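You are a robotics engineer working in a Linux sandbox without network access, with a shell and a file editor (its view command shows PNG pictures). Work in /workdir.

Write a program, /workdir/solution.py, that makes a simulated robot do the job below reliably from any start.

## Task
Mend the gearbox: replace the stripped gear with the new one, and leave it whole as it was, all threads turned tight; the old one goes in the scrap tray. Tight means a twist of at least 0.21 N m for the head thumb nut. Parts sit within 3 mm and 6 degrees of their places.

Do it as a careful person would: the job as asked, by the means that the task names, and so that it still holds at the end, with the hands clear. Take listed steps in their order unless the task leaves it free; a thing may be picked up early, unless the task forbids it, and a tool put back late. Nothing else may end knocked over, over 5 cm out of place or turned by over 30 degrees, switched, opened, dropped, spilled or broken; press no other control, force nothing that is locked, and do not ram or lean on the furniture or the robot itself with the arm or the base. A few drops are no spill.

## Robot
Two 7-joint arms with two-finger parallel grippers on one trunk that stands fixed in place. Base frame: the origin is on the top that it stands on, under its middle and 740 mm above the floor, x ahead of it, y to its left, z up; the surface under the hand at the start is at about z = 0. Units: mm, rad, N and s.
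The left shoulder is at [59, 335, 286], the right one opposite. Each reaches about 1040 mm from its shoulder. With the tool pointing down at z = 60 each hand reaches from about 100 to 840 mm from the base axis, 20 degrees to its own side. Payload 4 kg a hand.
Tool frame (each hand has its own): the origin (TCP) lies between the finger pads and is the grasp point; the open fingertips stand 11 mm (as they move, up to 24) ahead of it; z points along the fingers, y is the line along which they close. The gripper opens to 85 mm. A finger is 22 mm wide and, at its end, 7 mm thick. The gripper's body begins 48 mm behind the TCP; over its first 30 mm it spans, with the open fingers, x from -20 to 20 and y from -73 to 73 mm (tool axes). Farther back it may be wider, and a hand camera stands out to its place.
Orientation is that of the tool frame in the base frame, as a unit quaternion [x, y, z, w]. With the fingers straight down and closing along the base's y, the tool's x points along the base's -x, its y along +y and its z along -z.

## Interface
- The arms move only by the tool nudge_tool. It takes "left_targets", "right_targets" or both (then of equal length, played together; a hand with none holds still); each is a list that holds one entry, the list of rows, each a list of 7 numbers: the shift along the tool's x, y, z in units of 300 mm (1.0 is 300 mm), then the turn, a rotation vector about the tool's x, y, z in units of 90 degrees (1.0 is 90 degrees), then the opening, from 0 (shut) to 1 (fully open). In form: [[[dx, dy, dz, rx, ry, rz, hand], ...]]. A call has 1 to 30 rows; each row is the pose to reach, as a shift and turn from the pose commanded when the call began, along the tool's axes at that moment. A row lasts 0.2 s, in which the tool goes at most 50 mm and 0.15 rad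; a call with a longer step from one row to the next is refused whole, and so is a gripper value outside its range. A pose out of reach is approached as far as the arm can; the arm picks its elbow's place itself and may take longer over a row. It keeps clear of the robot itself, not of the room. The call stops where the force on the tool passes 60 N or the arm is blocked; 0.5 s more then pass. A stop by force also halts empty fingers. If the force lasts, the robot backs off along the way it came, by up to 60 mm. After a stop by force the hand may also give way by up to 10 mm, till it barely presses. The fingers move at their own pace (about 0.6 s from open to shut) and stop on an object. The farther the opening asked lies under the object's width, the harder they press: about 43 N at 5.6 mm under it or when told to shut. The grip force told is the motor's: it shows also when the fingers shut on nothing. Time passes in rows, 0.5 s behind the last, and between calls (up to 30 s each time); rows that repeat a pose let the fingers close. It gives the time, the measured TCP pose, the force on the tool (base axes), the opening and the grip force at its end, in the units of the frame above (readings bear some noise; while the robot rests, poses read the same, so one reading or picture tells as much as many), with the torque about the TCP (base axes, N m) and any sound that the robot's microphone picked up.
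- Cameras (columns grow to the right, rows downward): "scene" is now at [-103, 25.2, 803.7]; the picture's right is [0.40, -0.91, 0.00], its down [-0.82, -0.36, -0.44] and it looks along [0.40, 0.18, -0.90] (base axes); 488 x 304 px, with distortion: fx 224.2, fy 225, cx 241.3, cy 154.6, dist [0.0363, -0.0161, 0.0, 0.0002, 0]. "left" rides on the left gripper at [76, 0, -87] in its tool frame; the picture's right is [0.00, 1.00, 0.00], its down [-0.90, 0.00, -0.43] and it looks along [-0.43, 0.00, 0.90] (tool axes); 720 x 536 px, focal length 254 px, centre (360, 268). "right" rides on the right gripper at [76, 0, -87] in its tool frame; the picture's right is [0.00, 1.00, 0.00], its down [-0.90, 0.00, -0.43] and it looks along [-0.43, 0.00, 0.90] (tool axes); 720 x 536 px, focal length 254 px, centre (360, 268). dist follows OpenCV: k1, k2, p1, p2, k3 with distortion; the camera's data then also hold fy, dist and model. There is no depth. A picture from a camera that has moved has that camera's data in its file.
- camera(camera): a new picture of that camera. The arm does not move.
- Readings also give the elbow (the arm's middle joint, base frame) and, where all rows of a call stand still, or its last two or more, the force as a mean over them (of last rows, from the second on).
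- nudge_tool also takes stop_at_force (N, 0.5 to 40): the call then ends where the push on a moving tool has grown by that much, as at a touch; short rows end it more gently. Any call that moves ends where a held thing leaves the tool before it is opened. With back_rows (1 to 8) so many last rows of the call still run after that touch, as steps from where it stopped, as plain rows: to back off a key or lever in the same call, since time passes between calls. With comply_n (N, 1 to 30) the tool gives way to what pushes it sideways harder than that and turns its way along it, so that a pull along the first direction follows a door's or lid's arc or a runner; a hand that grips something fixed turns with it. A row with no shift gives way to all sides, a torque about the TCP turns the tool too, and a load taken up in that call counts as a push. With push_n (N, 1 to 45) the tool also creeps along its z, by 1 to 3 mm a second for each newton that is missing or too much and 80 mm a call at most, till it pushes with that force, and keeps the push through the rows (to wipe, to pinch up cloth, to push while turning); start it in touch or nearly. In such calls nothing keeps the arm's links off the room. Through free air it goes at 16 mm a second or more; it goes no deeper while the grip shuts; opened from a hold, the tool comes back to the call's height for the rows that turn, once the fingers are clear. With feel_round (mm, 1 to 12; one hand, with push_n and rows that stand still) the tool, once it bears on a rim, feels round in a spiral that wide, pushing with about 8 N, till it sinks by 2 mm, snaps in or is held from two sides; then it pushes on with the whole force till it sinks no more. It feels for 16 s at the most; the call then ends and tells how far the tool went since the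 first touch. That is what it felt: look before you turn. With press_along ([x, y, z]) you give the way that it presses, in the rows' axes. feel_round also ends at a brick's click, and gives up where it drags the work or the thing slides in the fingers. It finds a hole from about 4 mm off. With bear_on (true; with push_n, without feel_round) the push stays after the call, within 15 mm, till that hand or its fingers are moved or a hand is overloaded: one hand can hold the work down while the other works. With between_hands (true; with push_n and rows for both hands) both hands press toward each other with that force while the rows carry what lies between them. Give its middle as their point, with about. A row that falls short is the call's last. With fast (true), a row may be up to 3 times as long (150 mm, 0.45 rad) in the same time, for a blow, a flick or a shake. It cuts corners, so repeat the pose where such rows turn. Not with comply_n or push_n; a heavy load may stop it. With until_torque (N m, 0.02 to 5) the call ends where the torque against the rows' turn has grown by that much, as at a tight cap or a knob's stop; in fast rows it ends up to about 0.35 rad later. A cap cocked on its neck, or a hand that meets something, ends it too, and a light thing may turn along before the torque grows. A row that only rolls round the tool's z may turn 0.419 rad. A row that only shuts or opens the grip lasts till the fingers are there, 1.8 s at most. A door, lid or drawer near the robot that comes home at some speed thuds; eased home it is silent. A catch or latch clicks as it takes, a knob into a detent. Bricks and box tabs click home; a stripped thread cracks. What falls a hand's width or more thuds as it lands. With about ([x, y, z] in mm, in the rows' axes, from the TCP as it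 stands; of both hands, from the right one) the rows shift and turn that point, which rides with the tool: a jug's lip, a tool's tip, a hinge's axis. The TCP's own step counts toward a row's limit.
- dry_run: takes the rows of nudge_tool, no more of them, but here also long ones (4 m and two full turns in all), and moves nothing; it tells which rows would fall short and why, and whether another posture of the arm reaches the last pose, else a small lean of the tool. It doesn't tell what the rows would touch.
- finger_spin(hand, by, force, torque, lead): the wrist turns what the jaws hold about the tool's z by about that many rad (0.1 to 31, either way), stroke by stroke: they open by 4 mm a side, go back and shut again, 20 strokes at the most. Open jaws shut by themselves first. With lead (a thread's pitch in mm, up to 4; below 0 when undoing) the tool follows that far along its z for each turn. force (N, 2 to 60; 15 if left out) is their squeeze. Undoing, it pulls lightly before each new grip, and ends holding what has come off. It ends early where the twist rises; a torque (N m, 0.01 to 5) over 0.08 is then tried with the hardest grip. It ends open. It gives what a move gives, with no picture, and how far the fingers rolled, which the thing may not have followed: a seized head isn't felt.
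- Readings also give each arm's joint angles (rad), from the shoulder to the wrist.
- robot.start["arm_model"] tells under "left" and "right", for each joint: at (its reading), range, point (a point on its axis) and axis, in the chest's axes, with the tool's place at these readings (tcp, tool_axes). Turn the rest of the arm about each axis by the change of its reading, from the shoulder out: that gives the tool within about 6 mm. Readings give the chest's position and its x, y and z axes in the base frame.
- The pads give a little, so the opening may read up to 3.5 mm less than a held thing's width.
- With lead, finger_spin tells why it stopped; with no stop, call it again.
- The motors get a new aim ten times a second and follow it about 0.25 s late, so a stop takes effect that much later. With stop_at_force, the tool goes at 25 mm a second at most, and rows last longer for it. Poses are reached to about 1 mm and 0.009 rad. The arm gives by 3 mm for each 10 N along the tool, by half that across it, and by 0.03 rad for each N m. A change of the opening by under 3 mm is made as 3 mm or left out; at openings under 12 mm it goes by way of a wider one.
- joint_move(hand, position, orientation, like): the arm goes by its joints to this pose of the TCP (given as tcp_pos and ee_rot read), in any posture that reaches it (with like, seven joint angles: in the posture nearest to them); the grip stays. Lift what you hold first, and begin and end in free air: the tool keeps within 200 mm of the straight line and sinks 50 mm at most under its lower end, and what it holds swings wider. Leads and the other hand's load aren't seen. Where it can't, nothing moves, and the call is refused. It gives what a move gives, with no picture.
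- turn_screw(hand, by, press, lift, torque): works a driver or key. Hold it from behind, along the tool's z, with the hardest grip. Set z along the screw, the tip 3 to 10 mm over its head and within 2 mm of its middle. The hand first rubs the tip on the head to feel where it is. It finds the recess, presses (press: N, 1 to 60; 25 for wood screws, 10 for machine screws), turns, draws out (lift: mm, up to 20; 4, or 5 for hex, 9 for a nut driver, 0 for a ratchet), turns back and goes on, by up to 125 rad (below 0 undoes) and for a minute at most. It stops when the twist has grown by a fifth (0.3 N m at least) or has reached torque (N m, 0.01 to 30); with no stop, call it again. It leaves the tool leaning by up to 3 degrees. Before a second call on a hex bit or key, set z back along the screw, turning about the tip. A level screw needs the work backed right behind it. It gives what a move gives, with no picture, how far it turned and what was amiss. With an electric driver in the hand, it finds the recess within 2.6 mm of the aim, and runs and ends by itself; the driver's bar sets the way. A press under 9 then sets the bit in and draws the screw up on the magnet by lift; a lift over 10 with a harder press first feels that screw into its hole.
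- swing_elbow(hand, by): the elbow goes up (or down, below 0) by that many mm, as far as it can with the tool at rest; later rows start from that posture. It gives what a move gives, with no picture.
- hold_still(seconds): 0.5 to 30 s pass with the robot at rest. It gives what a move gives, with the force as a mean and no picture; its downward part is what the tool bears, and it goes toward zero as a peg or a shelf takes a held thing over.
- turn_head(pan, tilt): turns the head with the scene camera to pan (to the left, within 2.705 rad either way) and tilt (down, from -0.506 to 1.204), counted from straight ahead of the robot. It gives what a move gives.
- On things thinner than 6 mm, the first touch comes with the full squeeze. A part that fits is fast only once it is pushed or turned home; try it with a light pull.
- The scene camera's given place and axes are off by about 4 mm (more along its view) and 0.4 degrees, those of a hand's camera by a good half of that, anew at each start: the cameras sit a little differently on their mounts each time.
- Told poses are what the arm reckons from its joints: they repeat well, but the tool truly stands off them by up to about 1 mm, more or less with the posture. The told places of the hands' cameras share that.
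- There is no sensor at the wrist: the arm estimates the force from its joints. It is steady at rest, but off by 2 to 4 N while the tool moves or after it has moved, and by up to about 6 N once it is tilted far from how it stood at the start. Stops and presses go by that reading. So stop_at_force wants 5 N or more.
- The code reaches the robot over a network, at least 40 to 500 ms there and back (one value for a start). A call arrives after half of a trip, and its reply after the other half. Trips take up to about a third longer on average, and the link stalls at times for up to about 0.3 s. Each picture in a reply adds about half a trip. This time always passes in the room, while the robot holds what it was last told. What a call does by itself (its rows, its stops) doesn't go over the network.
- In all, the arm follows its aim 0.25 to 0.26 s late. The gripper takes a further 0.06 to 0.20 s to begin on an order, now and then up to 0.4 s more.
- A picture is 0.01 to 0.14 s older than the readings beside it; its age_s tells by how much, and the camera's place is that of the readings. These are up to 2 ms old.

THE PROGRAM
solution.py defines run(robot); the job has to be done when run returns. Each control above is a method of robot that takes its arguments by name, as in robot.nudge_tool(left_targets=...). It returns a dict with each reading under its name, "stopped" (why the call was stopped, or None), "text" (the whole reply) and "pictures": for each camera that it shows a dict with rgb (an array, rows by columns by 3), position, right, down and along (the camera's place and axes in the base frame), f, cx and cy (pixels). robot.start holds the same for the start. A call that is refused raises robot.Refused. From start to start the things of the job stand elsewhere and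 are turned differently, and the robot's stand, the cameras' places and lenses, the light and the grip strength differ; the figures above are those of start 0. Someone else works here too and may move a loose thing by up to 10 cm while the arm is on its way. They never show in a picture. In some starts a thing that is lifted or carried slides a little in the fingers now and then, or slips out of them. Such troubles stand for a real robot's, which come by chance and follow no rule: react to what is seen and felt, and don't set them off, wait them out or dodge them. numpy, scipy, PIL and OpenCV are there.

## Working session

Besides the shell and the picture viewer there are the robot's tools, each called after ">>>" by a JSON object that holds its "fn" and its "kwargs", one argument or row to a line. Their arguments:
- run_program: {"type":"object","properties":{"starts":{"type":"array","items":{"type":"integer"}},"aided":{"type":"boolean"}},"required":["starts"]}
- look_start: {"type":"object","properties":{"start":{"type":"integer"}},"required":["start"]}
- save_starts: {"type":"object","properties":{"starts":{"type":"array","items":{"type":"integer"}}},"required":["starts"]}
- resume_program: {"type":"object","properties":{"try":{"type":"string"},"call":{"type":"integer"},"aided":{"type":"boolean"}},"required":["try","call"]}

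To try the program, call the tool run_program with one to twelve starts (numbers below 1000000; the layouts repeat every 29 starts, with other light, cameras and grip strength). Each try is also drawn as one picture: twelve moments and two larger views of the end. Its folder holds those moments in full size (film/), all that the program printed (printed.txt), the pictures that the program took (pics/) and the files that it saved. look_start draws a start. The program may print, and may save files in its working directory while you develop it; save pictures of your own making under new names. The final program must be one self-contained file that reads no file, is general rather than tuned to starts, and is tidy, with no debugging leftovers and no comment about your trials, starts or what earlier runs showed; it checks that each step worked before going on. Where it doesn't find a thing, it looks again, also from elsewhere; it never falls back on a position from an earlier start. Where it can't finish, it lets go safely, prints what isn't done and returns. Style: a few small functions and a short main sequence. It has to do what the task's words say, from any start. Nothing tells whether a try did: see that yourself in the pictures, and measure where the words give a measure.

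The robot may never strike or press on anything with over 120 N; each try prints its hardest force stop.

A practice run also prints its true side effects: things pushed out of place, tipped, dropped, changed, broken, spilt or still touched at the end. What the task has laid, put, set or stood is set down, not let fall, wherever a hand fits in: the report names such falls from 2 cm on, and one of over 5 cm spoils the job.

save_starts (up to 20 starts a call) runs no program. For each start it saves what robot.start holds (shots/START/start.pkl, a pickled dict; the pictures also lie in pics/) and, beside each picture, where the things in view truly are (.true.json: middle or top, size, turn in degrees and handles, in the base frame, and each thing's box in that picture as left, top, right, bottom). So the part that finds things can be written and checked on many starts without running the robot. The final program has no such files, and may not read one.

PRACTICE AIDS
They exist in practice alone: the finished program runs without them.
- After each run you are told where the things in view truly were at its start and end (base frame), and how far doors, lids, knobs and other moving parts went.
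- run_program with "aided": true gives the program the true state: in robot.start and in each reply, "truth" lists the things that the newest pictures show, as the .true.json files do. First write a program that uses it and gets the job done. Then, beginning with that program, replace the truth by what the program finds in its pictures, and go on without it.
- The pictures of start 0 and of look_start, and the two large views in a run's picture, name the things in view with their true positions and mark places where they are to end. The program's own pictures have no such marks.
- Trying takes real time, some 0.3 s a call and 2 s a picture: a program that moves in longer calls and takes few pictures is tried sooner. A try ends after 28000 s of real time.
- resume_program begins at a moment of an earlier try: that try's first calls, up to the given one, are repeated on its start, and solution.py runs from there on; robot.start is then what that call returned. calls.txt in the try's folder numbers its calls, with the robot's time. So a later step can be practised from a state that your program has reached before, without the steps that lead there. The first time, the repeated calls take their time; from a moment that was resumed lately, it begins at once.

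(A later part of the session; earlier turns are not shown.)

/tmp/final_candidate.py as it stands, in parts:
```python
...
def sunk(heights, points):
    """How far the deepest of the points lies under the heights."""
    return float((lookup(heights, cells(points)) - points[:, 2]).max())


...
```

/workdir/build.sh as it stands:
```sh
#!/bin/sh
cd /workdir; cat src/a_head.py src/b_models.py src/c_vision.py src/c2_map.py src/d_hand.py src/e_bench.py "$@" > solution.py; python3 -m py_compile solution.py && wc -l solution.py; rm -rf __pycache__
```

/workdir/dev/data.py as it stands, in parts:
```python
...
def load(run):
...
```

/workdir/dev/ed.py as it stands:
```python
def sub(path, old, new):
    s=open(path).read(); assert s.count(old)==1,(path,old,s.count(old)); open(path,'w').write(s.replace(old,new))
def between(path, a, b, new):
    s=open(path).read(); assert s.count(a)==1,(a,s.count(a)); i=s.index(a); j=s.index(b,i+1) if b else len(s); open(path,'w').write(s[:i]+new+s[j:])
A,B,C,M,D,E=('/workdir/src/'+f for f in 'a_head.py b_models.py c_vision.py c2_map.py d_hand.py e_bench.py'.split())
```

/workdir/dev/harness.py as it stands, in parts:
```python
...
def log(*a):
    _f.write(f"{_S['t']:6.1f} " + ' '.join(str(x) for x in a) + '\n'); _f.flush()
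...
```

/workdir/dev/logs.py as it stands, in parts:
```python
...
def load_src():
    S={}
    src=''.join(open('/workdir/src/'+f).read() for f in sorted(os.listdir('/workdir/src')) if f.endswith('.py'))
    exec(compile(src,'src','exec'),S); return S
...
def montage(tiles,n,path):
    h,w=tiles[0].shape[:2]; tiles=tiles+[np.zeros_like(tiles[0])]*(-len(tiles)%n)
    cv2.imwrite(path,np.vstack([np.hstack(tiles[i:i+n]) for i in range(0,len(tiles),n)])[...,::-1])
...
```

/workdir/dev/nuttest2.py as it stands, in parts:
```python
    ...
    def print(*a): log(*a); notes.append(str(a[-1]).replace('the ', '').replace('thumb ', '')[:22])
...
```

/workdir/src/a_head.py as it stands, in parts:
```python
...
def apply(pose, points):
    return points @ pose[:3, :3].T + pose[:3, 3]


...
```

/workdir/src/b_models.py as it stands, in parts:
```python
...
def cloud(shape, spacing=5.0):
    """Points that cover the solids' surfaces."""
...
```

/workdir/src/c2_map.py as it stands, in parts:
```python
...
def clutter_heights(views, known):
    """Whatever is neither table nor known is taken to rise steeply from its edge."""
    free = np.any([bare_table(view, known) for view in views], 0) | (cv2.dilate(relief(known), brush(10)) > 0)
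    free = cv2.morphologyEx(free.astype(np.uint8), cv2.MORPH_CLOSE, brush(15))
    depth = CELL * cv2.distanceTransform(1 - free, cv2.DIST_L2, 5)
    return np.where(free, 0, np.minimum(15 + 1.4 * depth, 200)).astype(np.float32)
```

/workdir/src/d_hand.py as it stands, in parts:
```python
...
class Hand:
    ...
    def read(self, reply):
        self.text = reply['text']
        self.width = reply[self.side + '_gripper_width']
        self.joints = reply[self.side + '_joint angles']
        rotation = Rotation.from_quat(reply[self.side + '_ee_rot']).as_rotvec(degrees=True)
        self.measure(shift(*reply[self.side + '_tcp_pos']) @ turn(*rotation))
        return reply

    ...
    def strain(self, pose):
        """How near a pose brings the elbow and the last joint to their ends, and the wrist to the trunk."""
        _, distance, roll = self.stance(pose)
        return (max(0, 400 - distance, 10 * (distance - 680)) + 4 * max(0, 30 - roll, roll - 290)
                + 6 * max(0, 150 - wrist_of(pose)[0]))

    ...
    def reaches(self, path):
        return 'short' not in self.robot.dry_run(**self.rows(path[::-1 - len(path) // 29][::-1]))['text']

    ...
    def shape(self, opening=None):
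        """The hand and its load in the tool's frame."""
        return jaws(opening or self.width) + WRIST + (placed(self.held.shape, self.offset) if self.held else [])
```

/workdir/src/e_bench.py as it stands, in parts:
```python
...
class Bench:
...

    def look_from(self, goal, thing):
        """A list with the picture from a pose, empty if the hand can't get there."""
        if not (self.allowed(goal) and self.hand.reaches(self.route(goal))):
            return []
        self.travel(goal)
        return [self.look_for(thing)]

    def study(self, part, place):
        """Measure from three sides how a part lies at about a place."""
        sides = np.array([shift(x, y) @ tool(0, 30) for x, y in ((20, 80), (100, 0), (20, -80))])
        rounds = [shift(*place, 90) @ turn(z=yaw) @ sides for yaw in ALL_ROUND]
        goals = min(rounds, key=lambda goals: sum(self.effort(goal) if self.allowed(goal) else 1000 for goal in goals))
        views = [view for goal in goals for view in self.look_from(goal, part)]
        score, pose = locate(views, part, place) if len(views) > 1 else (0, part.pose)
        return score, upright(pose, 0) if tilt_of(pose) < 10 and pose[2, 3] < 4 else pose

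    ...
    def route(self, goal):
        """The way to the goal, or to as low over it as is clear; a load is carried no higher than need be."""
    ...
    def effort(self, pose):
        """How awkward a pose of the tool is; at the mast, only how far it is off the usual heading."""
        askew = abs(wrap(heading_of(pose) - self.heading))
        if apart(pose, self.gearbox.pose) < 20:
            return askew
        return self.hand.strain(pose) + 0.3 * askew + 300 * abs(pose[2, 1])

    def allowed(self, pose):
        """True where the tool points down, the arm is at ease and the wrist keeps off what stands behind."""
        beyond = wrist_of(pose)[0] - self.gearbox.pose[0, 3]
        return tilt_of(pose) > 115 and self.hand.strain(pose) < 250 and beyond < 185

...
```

View /workdir/runs/043_start119/film/04_474s.png

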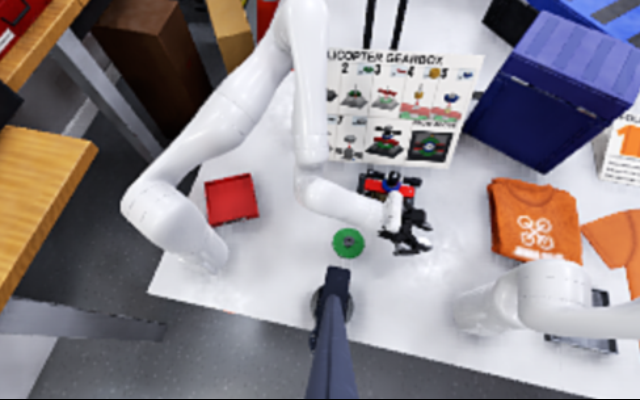

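```bash
cd /workdir && cat > dev/leafmap.py <<'E'
import sys; sys.path.insert(0,'/workdir/dev')
from logs import *
S=load_src(); tiles=[]
for f in sorted(glob.glob('/workdir/runs/04[0-3]*/log.pkl'))[:40]:
    L,cl=pickle.load(open(f,'rb'))
    t=[t for e in L[:8] for t in e['truth'] if t['name']=='leaflet']
    if not t or cl is None: continue
    t=t[0]; P=S['shift'](*t['centre'][:2])@S['turn'](z=t['yaw'])
    u,v=np.meshgrid(np.linspace(-205,205,42),np.linspace(0,1,20))
    pts=S['apply'](P,np.c_[u.ravel(),-96+134*v.ravel(),265*v.ravel()])
    est=S['lookup'](cl,S['cells'](pts)); d=(pts[:,2]-est).reshape(u.shape)
    print(f.split('/')[-2],'max deficit by height',np.round(d.max(1)[::2]),'mid',np.round(np.median(d,1)[::4]))
    im=cv2.applyColorMap(np.clip(cl,0,255).astype(np.uint8),cv2.COLORMAP_JET)
    c=S['cells'](pts).reshape(*u.shape,2)
    cv2.polylines(im,[np.int32([c[0,0],c[0,-1],c[-1,-1],c[-1,0]])],True,(255,255,255),1)
    tiles.append(cv2.resize(im,None,fx=.5,fy=.5)[...,::-1])
montage(tiles[:18],6,'/tmp/leaf.png')
E
python3 dev/leafmap.py | head -40
```

```text
041_start106 max deficit by height [-19.   1.  24.  49.  74. 100. 121. 135. 147. 158.] mid [-23.  -7.  10.  26.  43.]
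041_start107 max deficit by height [-21.  -7.  12.  32.  57.  81. 104. 127. 145. 164.] mid [-23.  -6.  10.  26.  43.]
041_start108 max deficit by height [  0.   3.  30.  60. 112. 118. 143. 171. 194. 228.] mid [-26.  -9.   9.  26.  43.]
042_start110 max deficit by height [  0.   3.  28.  46.  73.  95. 122. 147. 172. 199.] mid [-24.  -7.  10.  26.  44.]
042_start111 max deficit by height [  0.  10.  37.  63.  88. 116. 144. 169. 200. 227.] mid [-26. -10.   6.  24.  42.]
042_start112 max deficit by height [  0.  -7.  20.  48.  79. 103. 121. 136. 148. 157.] mid [-23.  -7.  10.  27.  44.]
042_start113 max deficit by height [  0.  28.  31.  52.  76.  98. 122. 141. 167. 190.] mid [-23.  -2.  15.  33.  51.]
042_start114 max deficit by height [  0.   1.  24.  54.  85. 113. 141. 170. 198. 227.] mid [-28. -10.   7.  25.  43.]
042_start115 max deficit by height [  0.  -1.  17.  46.  73.  94. 119. 141. 166. 191.] mid [-23.  -5.  12.  29.  49.]
042_start116 max deficit by height [  0.   1.  23.  51.  77. 100. 123. 141. 155. 168.] mid [-21.  -4.  13.  30.  50.]
042_start117 max deficit by height [  0.  -1.  14.  36.  58.  81. 102. 119. 134. 148.] mid [-21.  -5.  12.  28.  44.]
043_start118 max deficit by height [  0.  -2.  13.  40.  67.  93. 127. 153. 173. 192.] mid [-18.  -1.  17.  35.  52.]
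043_start119 max deficit by height [-19.  -5.  18.  43.  64.  84.  99. 111. 122. 133.] mid [-23.  -5.  12.  28.  44.]
043_start120 max deficit by height [  0.  28.  56.  63.  88. 112. 141. 172. 203. 228.] mid [-26.  -8.   8.  24.  40.]
043_start121 max deficit by height [  0.  28.  31.  55.  79. 104. 127. 151. 175. 200.] mid [-21.  -4.  17.  36.  56.]
043_start122 max deficit by height [-18.  -2.  18.  37.  59.  81. 101. 121. 135. 148.] mid [-21.  -5.  11.  27.  43.]
043_start123 max deficit by height [-18.  -2.  17.  40.  60.  83. 101. 118. 130. 142.] mid [-23.  -6.  11.  29.  45.]
```

View /tmp/leaf.png

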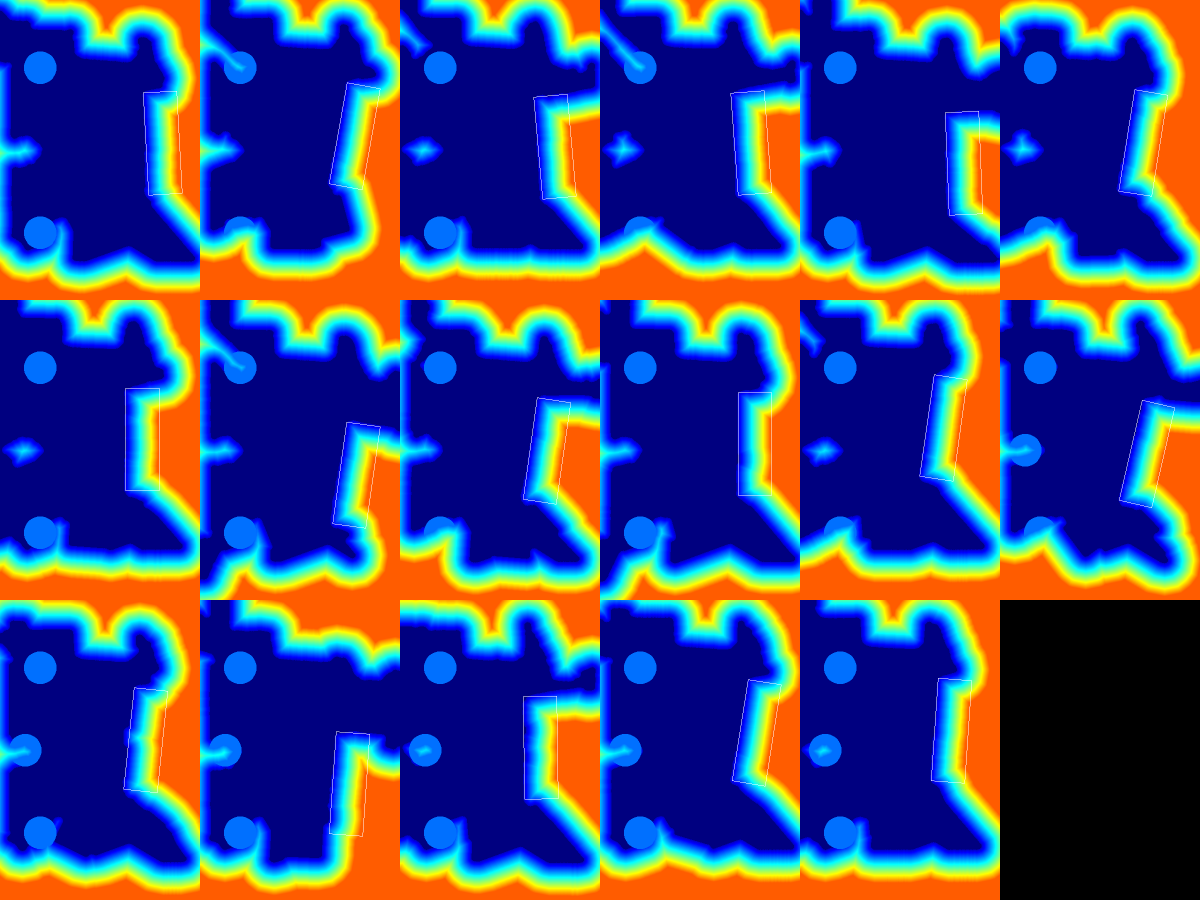

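```bash
cd /workdir && cp -r src old/src043 && python3 - <<'E'
exec(open('/workdir/dev/ed.py').read())
sub(M,"np.minimum(15 + 1.4 * depth, 200)","np.minimum(12 + 2 * depth, 280)")
sub(E,'''    def look_from(self, goal, thing):
        """A list with the picture from a pose, empty if the hand can't get there."""
        if not (self.allowed(goal) and self.hand.reaches(self.route(goal))):
            return []
''','''    def roomy(self, pose):
        """True where the hand can stand without hovering over things of unknown height."""
        return self.allowed(pose) and sunk(self.clutter, apply(pose, cloud(self.hand.shape(), 20))) < -10

    def look_from(self, goal, thing):
        """A list with the picture from a pose, empty if the hand can't get there."""
        if not (self.roomy(goal) and self.hand.reaches(self.route(goal))):
            return []
''')
sub(E,"self.effort(goal) if self.allowed(goal) else 1000 for","self.effort(goal) if self.roomy(goal) else 1000 for")
sub(E,'''        return self.hand.strain(pose) + 0.3 * askew + 300 * abs(pose[2, 1])
''','''        beyond = max(0, pose[0, 3] - self.gearbox.pose[0, 3] - 60)
        return self.hand.strain(pose) + 0.3 * askew + 300 * abs(pose[2, 1]) + 2 * beyond
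''')
E
./build.sh && python3 - <<'E'
import sys,time; sys.path.insert(0,'/workdir/dev')
from logs import *
S=load_src()
sh=S['jaws'](85)+S['WRIST']
t=time.time(); c=S['cloud'](sh,20); print(len(c),time.time()-t)
E
sed -n 1,233p src/c_vision.py
```

```text
1210 solution.py
722 0.0019485950469970703
# ---------------------------------------------------------------- vision

def camera_pose(picture):
    pose = np.eye(4)
    pose[:3] = np.array([picture[key] for key in ('right', 'down', 'along', 'position')]).T
    return pose


def classify(log):
    """For each pixel, which of the colours it may have; brightness counts for less than hue."""
    brightness = log.mean(2)
    table = np.median(log[(brightness >= np.median(brightness)) & (np.ptp(log, axis=2) < 0.5)], 0)
    metric = np.eye(3) - 0.25
    pixels, tints = (log - table) @ metric, TINTS @ metric
    misses = np.sqrt(np.abs((pixels ** 2).sum(2, keepdims=True) - 2 * pixels @ tints.T + (tints ** 2).sum(1)))
    return (misses < misses.min(2, keepdims=True) + 0.25) | (np.arange(len(tints)) == HOLE)


class View:
    """One picture with the place of its camera; what the gripper hides is masked."""

    def __init__(self, picture, mount=np.eye(4), gripper=()):
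        self.pose = camera_pose(picture) @ mount
        self.lens = np.array([[picture['f'], 0, picture['cx']], [0, picture['f'], picture['cy']], [0, 0, 1]])
        self.rgb = cv2.GaussianBlur(np.asarray(picture['rgb'], np.float32), (0, 0), 0.6)
        self.log = np.log(self.rgb + 15)
        self.colours = classify(self.log)
        self.hidden = np.zeros(self.log.shape[:2], np.uint8)
        self.hidden[[0, -1]] = self.hidden[:, [0, -1]] = 1
        self.hide(gripper)

    def hide(self, shape):
        for _, vertices in shape:
            fill(self.hidden, self.project(vertices), 1, margin=2)

    def scale(self, pose):
        """Pixels to a mm at the height of a pose."""
        return self.lens[0, 0] / abs(self.pose[2, 3] - pose[2, 3])

    def project(self, points):
        rays = apply(inverse(self.pose), points) @ self.lens.T
        return rays[..., :2] / np.maximum(rays[..., 2:], 1) - 0.5


def fill(image, pixels, value, margin=0):
    hull = cv2.convexHull(np.clip(pixels * 16, -1e6, 1e6).astype(np.int32))
    cv2.fillConvexPoly(image, hull, value, shift=4)
    if margin:
        cv2.polylines(image, [hull], True, value, 2 * margin + 1, shift=4)


def lookup(image, pixels, *layer):
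    """Nearest pixels of an image; outside it, those of its border."""
    column, row = (np.clip(np.rint(pixels[..., i]), 0, image.shape[1 - i] - 1).astype(int) for i in (0, 1))
    return image[(row, column, *layer)]


def outline(view, shape, pose, spacing):
    """Points on the visible edges of a shape, their picture normals, and the colours inside and outside."""
    facing = np.sign(apply(inverse(pose), view.pose[:3, 3])[2])
    solids = sorted(shape, key=lambda solid: round((facing * solid[1][:, 2]).max(), 3))
    colours = np.array([BACKGROUND] + [list(COLOURS).index(colour) for colour, _ in solids])
    labels = np.zeros(view.hidden.shape, np.uint8)
    points, normals, owners = [], [], []
    for label, (_, vertices) in enumerate(solids, 1):
        pixels = view.project(apply(pose, vertices))
        fill(labels, pixels, label)
        hull = cv2.convexHull(pixels.astype(np.float32), returnPoints=False).ravel()
        sides = pixels[np.roll(hull, -1)] - pixels[hull]
        lengths = np.linalg.norm(sides, axis=1) + 1e-9
        ends = np.cumsum(lengths)
        count = int(np.clip(ends[-1] / spacing, 20, 200))
        marks = (np.arange(count) + 0.5) * ends[-1] / count
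        side = np.searchsorted(ends, marks)
        back = ((ends[side] - marks) / lengths[side])[:, None]
        points.append(vertices[hull[side]] * back + vertices[np.roll(hull, -1)[side]] * (1 - back))
        normals.append(sides[side, ::-1] * (1, -1) / lengths[side, None])
        owners.append(np.full(count, label))
    points, normals, owners = (np.concatenate(x) for x in (points, normals, owners))
    pixels = view.project(apply(pose, points))
    inner, outer = lookup(labels, pixels - 1.5 * normals), lookup(labels, pixels + 2.5 * normals)
    keep = (inner == owners) & (outer < owners) & (colours[owners] != colours[outer])
    return points[keep], normals[keep], colours[owners[keep]], colours[outer[keep]]


def rise(values, inside, outside):
    """What colour differences tell for an edge; steel may be lighter or darker than its background."""
    step = (values * (WEIGHTS[inside] - WEIGHTS[outside])).sum(-1)
    return np.where(np.isin(inside, (STEEL, KNURL)) & np.isin(outside, (BACKGROUND, KNURL)), 6 * np.abs(step), step)


def contrast(view, pixels, normals, inside, outside, reach):
    """How well each edge point shows, from 0 to 1; nan where it is hidden."""
    inner, outer = pixels - reach * normals, pixels + reach * normals
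    outside = np.where((outside == BACKGROUND) & (inside != RED) & lookup(view.colours, outer, RED), RED, outside)
    step = np.clip(rise(lookup(view.log, inner) - lookup(view.log, outer), inside, outside) / 0.5, 0, 1)
    return np.where(lookup(view.hidden, pixels), np.nan, step * lookup(view.colours, inner, inside))


def rating(shown, inside, exposed):
    """How well an outline shows, from 0 to 1: the edges of each of its colours have to.

    Hidden edges count as missing where less than the share exposed is in sight.
    """
    members = (inside[:, None] == np.unique(inside)).astype(float)
    hits, due = np.nan_to_num(shown) @ members, np.maximum(np.isfinite(shown) @ members, exposed * members.sum(0))
    overall = hits.sum(-1, keepdims=True) / (due.sum(-1, keepdims=True) + 1)
    weakest = ((hits + 3 * overall) / (due + 3)).min(-1, initial=1)
    return np.sqrt(overall[..., 0] * weakest)


def best(*findings):
    """Of pairs of a score and a pose, the one with the top score."""
    return max(findings, key=lambda finding: finding[0])


def best_two(scores):
    """One score from those of several views, of which some may be poor."""
    return np.sort(scores, 0)[-2:].mean(0)


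def around(radius, step):
    """Level offsets on a grid within a radius."""
    line = np.arange(-(radius // step), radius // step + 1) * step
    grid = np.stack(np.meshgrid(line, line, [0.0]), -1).reshape(-1, 3)
    return grid[np.linalg.norm(grid, axis=1) <= radius]


def scan(views, shape, poses, offsets, step, exposed=0.6):
    """Try the shape at each pose with each offset, then closer round the best ones; the top score and its pose."""
    def rate(view, pose, edges, tried, few, reach):
        stride = max(1, len(edges[0]) // 16) if few else 1
        points, normals, inside, outside = (values[::stride] for values in edges)
        pixels = view.project(apply(pose, points) + tried[:, None])
        shown = contrast(view, pixels, normals, inside, outside, max(1.5, reach * view.scale(pose)))
        return rating(shown, inside, exposed) * (len(edges[0]) >= 12)

    def ranked(pose, outlines, tried, *how):
        scores = best_two([rate(view, pose, edges, tried, *how) for view, edges in zip(views, outlines)])
        return scores.max(), tried[np.argsort(-scores)]

    found = 0.0, poses[0]
    for pose in poses if len(offsets) else ():
        outlines = [outline(view, shape, pose, 2 * view.scale(pose)) for view in views]
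        _, left = ranked(pose, outlines, offsets, True, 0.8 * step)
        _, left = ranked(pose, outlines, left[:100 + len(left) // 50], False, 0.8 * step)
        closer = (left[:20, None] + around(step / 2, step / 3)).reshape(-1, 3)
        score, left = ranked(pose, outlines, closer, False, 0.4 * step)
        found = best(found, (float(score), shift(*left[0]) @ pose))
    return found


def find_edges(view, shape, pose, reach):
    """Search along the outline's normals: shape points, normals and the pixels of their edges."""
    points, normals, *colours = outline(view, shape, pose, 2.0)
    pixels = view.project(apply(pose, points))
    steps = np.arange(-reach - 1, reach + 1.01, 0.25)
    lines = (pixels[:, None] + steps[:, None] * normals[:, None]).astype(np.float32)
    if not len(lines):
        return points, normals, pixels
    profile = cv2.remap(view.rgb, lines, None, cv2.INTER_LINEAR)
    slope = rise(profile[:, :-8] - profile[:, 8:], *(colour[:, None] for colour in colours))
    steps = steps[4:-4]
    peak = (slope * (1 - 0.4 * (steps / reach) ** 2)).argmax(1)
    near = np.abs(steps - steps[peak, None]) <= 1.5
    mass = np.maximum(slope - 0.6 * slope[np.arange(len(peak)), peak, None], 0) * near + 1e-9
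    edges = pixels + normals * ((mass * steps).sum(1) / mass.sum(1))[:, None]
    clear = ~lookup(view.hidden, lines).any(1)
    keep = clear & (contrast(view, edges, normals, *colours, 2) > 0.3)
    return points[keep], normals[keep], edges[keep]


def refine(views, shape, pose, slack, mount_slack=(0,) * 6):
    """Fit the shape's outline to the pictures; slack tells how far each of x, y, z and the turns may be off.

    Gives the pose and the correction of the camera's mount.
    """
    slack = np.array([*slack, *mount_slack], float)
    free, values = slack > 0, np.zeros((slack > 0).sum())
    told = [view.pose for view in views]

    def unpack(values):
        by = np.zeros(12)
        by[free] = values * slack[free]
        return nudged(pose, by[:6]), nudged(np.eye(4), by[6:])

    def errors(values, edges):
        fitted, mount = unpack(values)
        gaps = []
        for view, camera, (points, normals, pixels) in zip(views, told, edges):
            view.pose = camera @ mount
            gaps.append(((view.project(apply(fitted, points)) - pixels) * normals).sum(1))
        gaps = np.concatenate(gaps)
        return np.r_[np.sign(gaps) * np.sqrt(np.log1p((gaps / 0.8) ** 2)), values]

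    for reach in (6, 4, 2.5, 2):
        edges = [find_edges(view, shape, unpack(values)[0], reach) for view in views]
        values = least_squares(errors, values, args=(edges,), method='lm', xtol=1e-3).x
        errors(values, edges)
    return unpack(values)


def match(view, shape, pose, exposed=0.3):
    """The share of the visible outline that the picture confirms."""
    points, *edge = outline(view, shape, pose, 2.0)
    return float(rating(contrast(view, view.project(apply(pose, points)), *edge, 2), edge[1], exposed))


def track(view, shape, pose, period, offsets=around(8, 1.3), lift=0.0, exposed=0.6):
    """Measure a shape that is about at pose plus one of the offsets; how well it matches, and its pose."""
    turns = range(-9, 10, 3) if period else [0]
    _, pose = scan([view], shape, [nudged(pose, [0, 0, 0, 0, 0, yaw]) for yaw in turns], offsets, 1.3, exposed)
    pose, _ = refine([view], shape, pose, (3, 3, lift, 0, 0, 4 * bool(period)))
    return match(view, shape, pose, exposed), pose


def locate(views, thing, place):
    """How well a thing matches that lies in any way at about a place, and its pose."""
    shape, found = thing.shape, []
    offsets = np.concatenate([around(20, 4) + (0, 0, z) for z in range(0, 48, 4)])
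    for tumble in TUMBLES:
        level = abs(tumble[2, 2]) > 0.7
        leans = [turn()] + [turn(z=yaw) @ turn(x=20) @ turn(z=-yaw) for yaw in range(0, 360 * level, 60)]
        turns = [turn(z=yaw_of(thing.pose) + yaw) @ lean @ tumble @ shift(z=-span(shape)[1] / 2)
                 for yaw in all_yaws(thing.period if level else 360) for lean in leans]
        _, pose = scan(views, shape, [shift(*place, -span(shape, pose)[0]) @ pose for pose in turns], offsets, 4)
        pose, _ = refine(views, shape, pose, (5, 5, 5, 10, 10, 10))
        if thing.reversible and pose[:3, 2] @ (thing.pose[:3, 2] + (0, 0, 0.3)) < 0:
            pose = overturned(shape, pose)
        found.append((best_two([match(view, shape, pose) for view in views]), pose))
    return best(*found)
```

```bash
cd /workdir && ./build.sh && awk 'length>120' solution.py | wc -l && (time OMP_NUM_THREADS=1 timeout 500 python3 dev/mock.py "[drop('rotor head',1)]") 2>&1 | tail -12
```

```text
1210 solution.py
0
MOCK: slip rotor head
Setback: the rotor head slipped out of the fingers
The gearbox is mended.
t 333 [('stripp', [-50.0, 372.0, -28.0, 0.0, 0.0, -45.0]), ('bearin', [-0.0, -0.0, 0.0, 0.0, 0.0, 0.0]), ('shaft ', [-0.0, -0.0, 0.0, 0.0, 0.0, 0.0]), ('swash ', [-0.0, -0.0, 0.0, 0.0, 0.0, -0.0]), ('rotor ', [0.0, -0.0, 0.0, 0.0, 0.0, -0.0]), ('thumb ', [0.0, -0.0, -12.0, 0.0, 0.0, 30.0]), ('new ge', [-0.0, -0.0, 0.0, -0.0, -0.0, -165.0])]

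real	1m0.875s
user	0m59.537s
sys	0m1.215s
```

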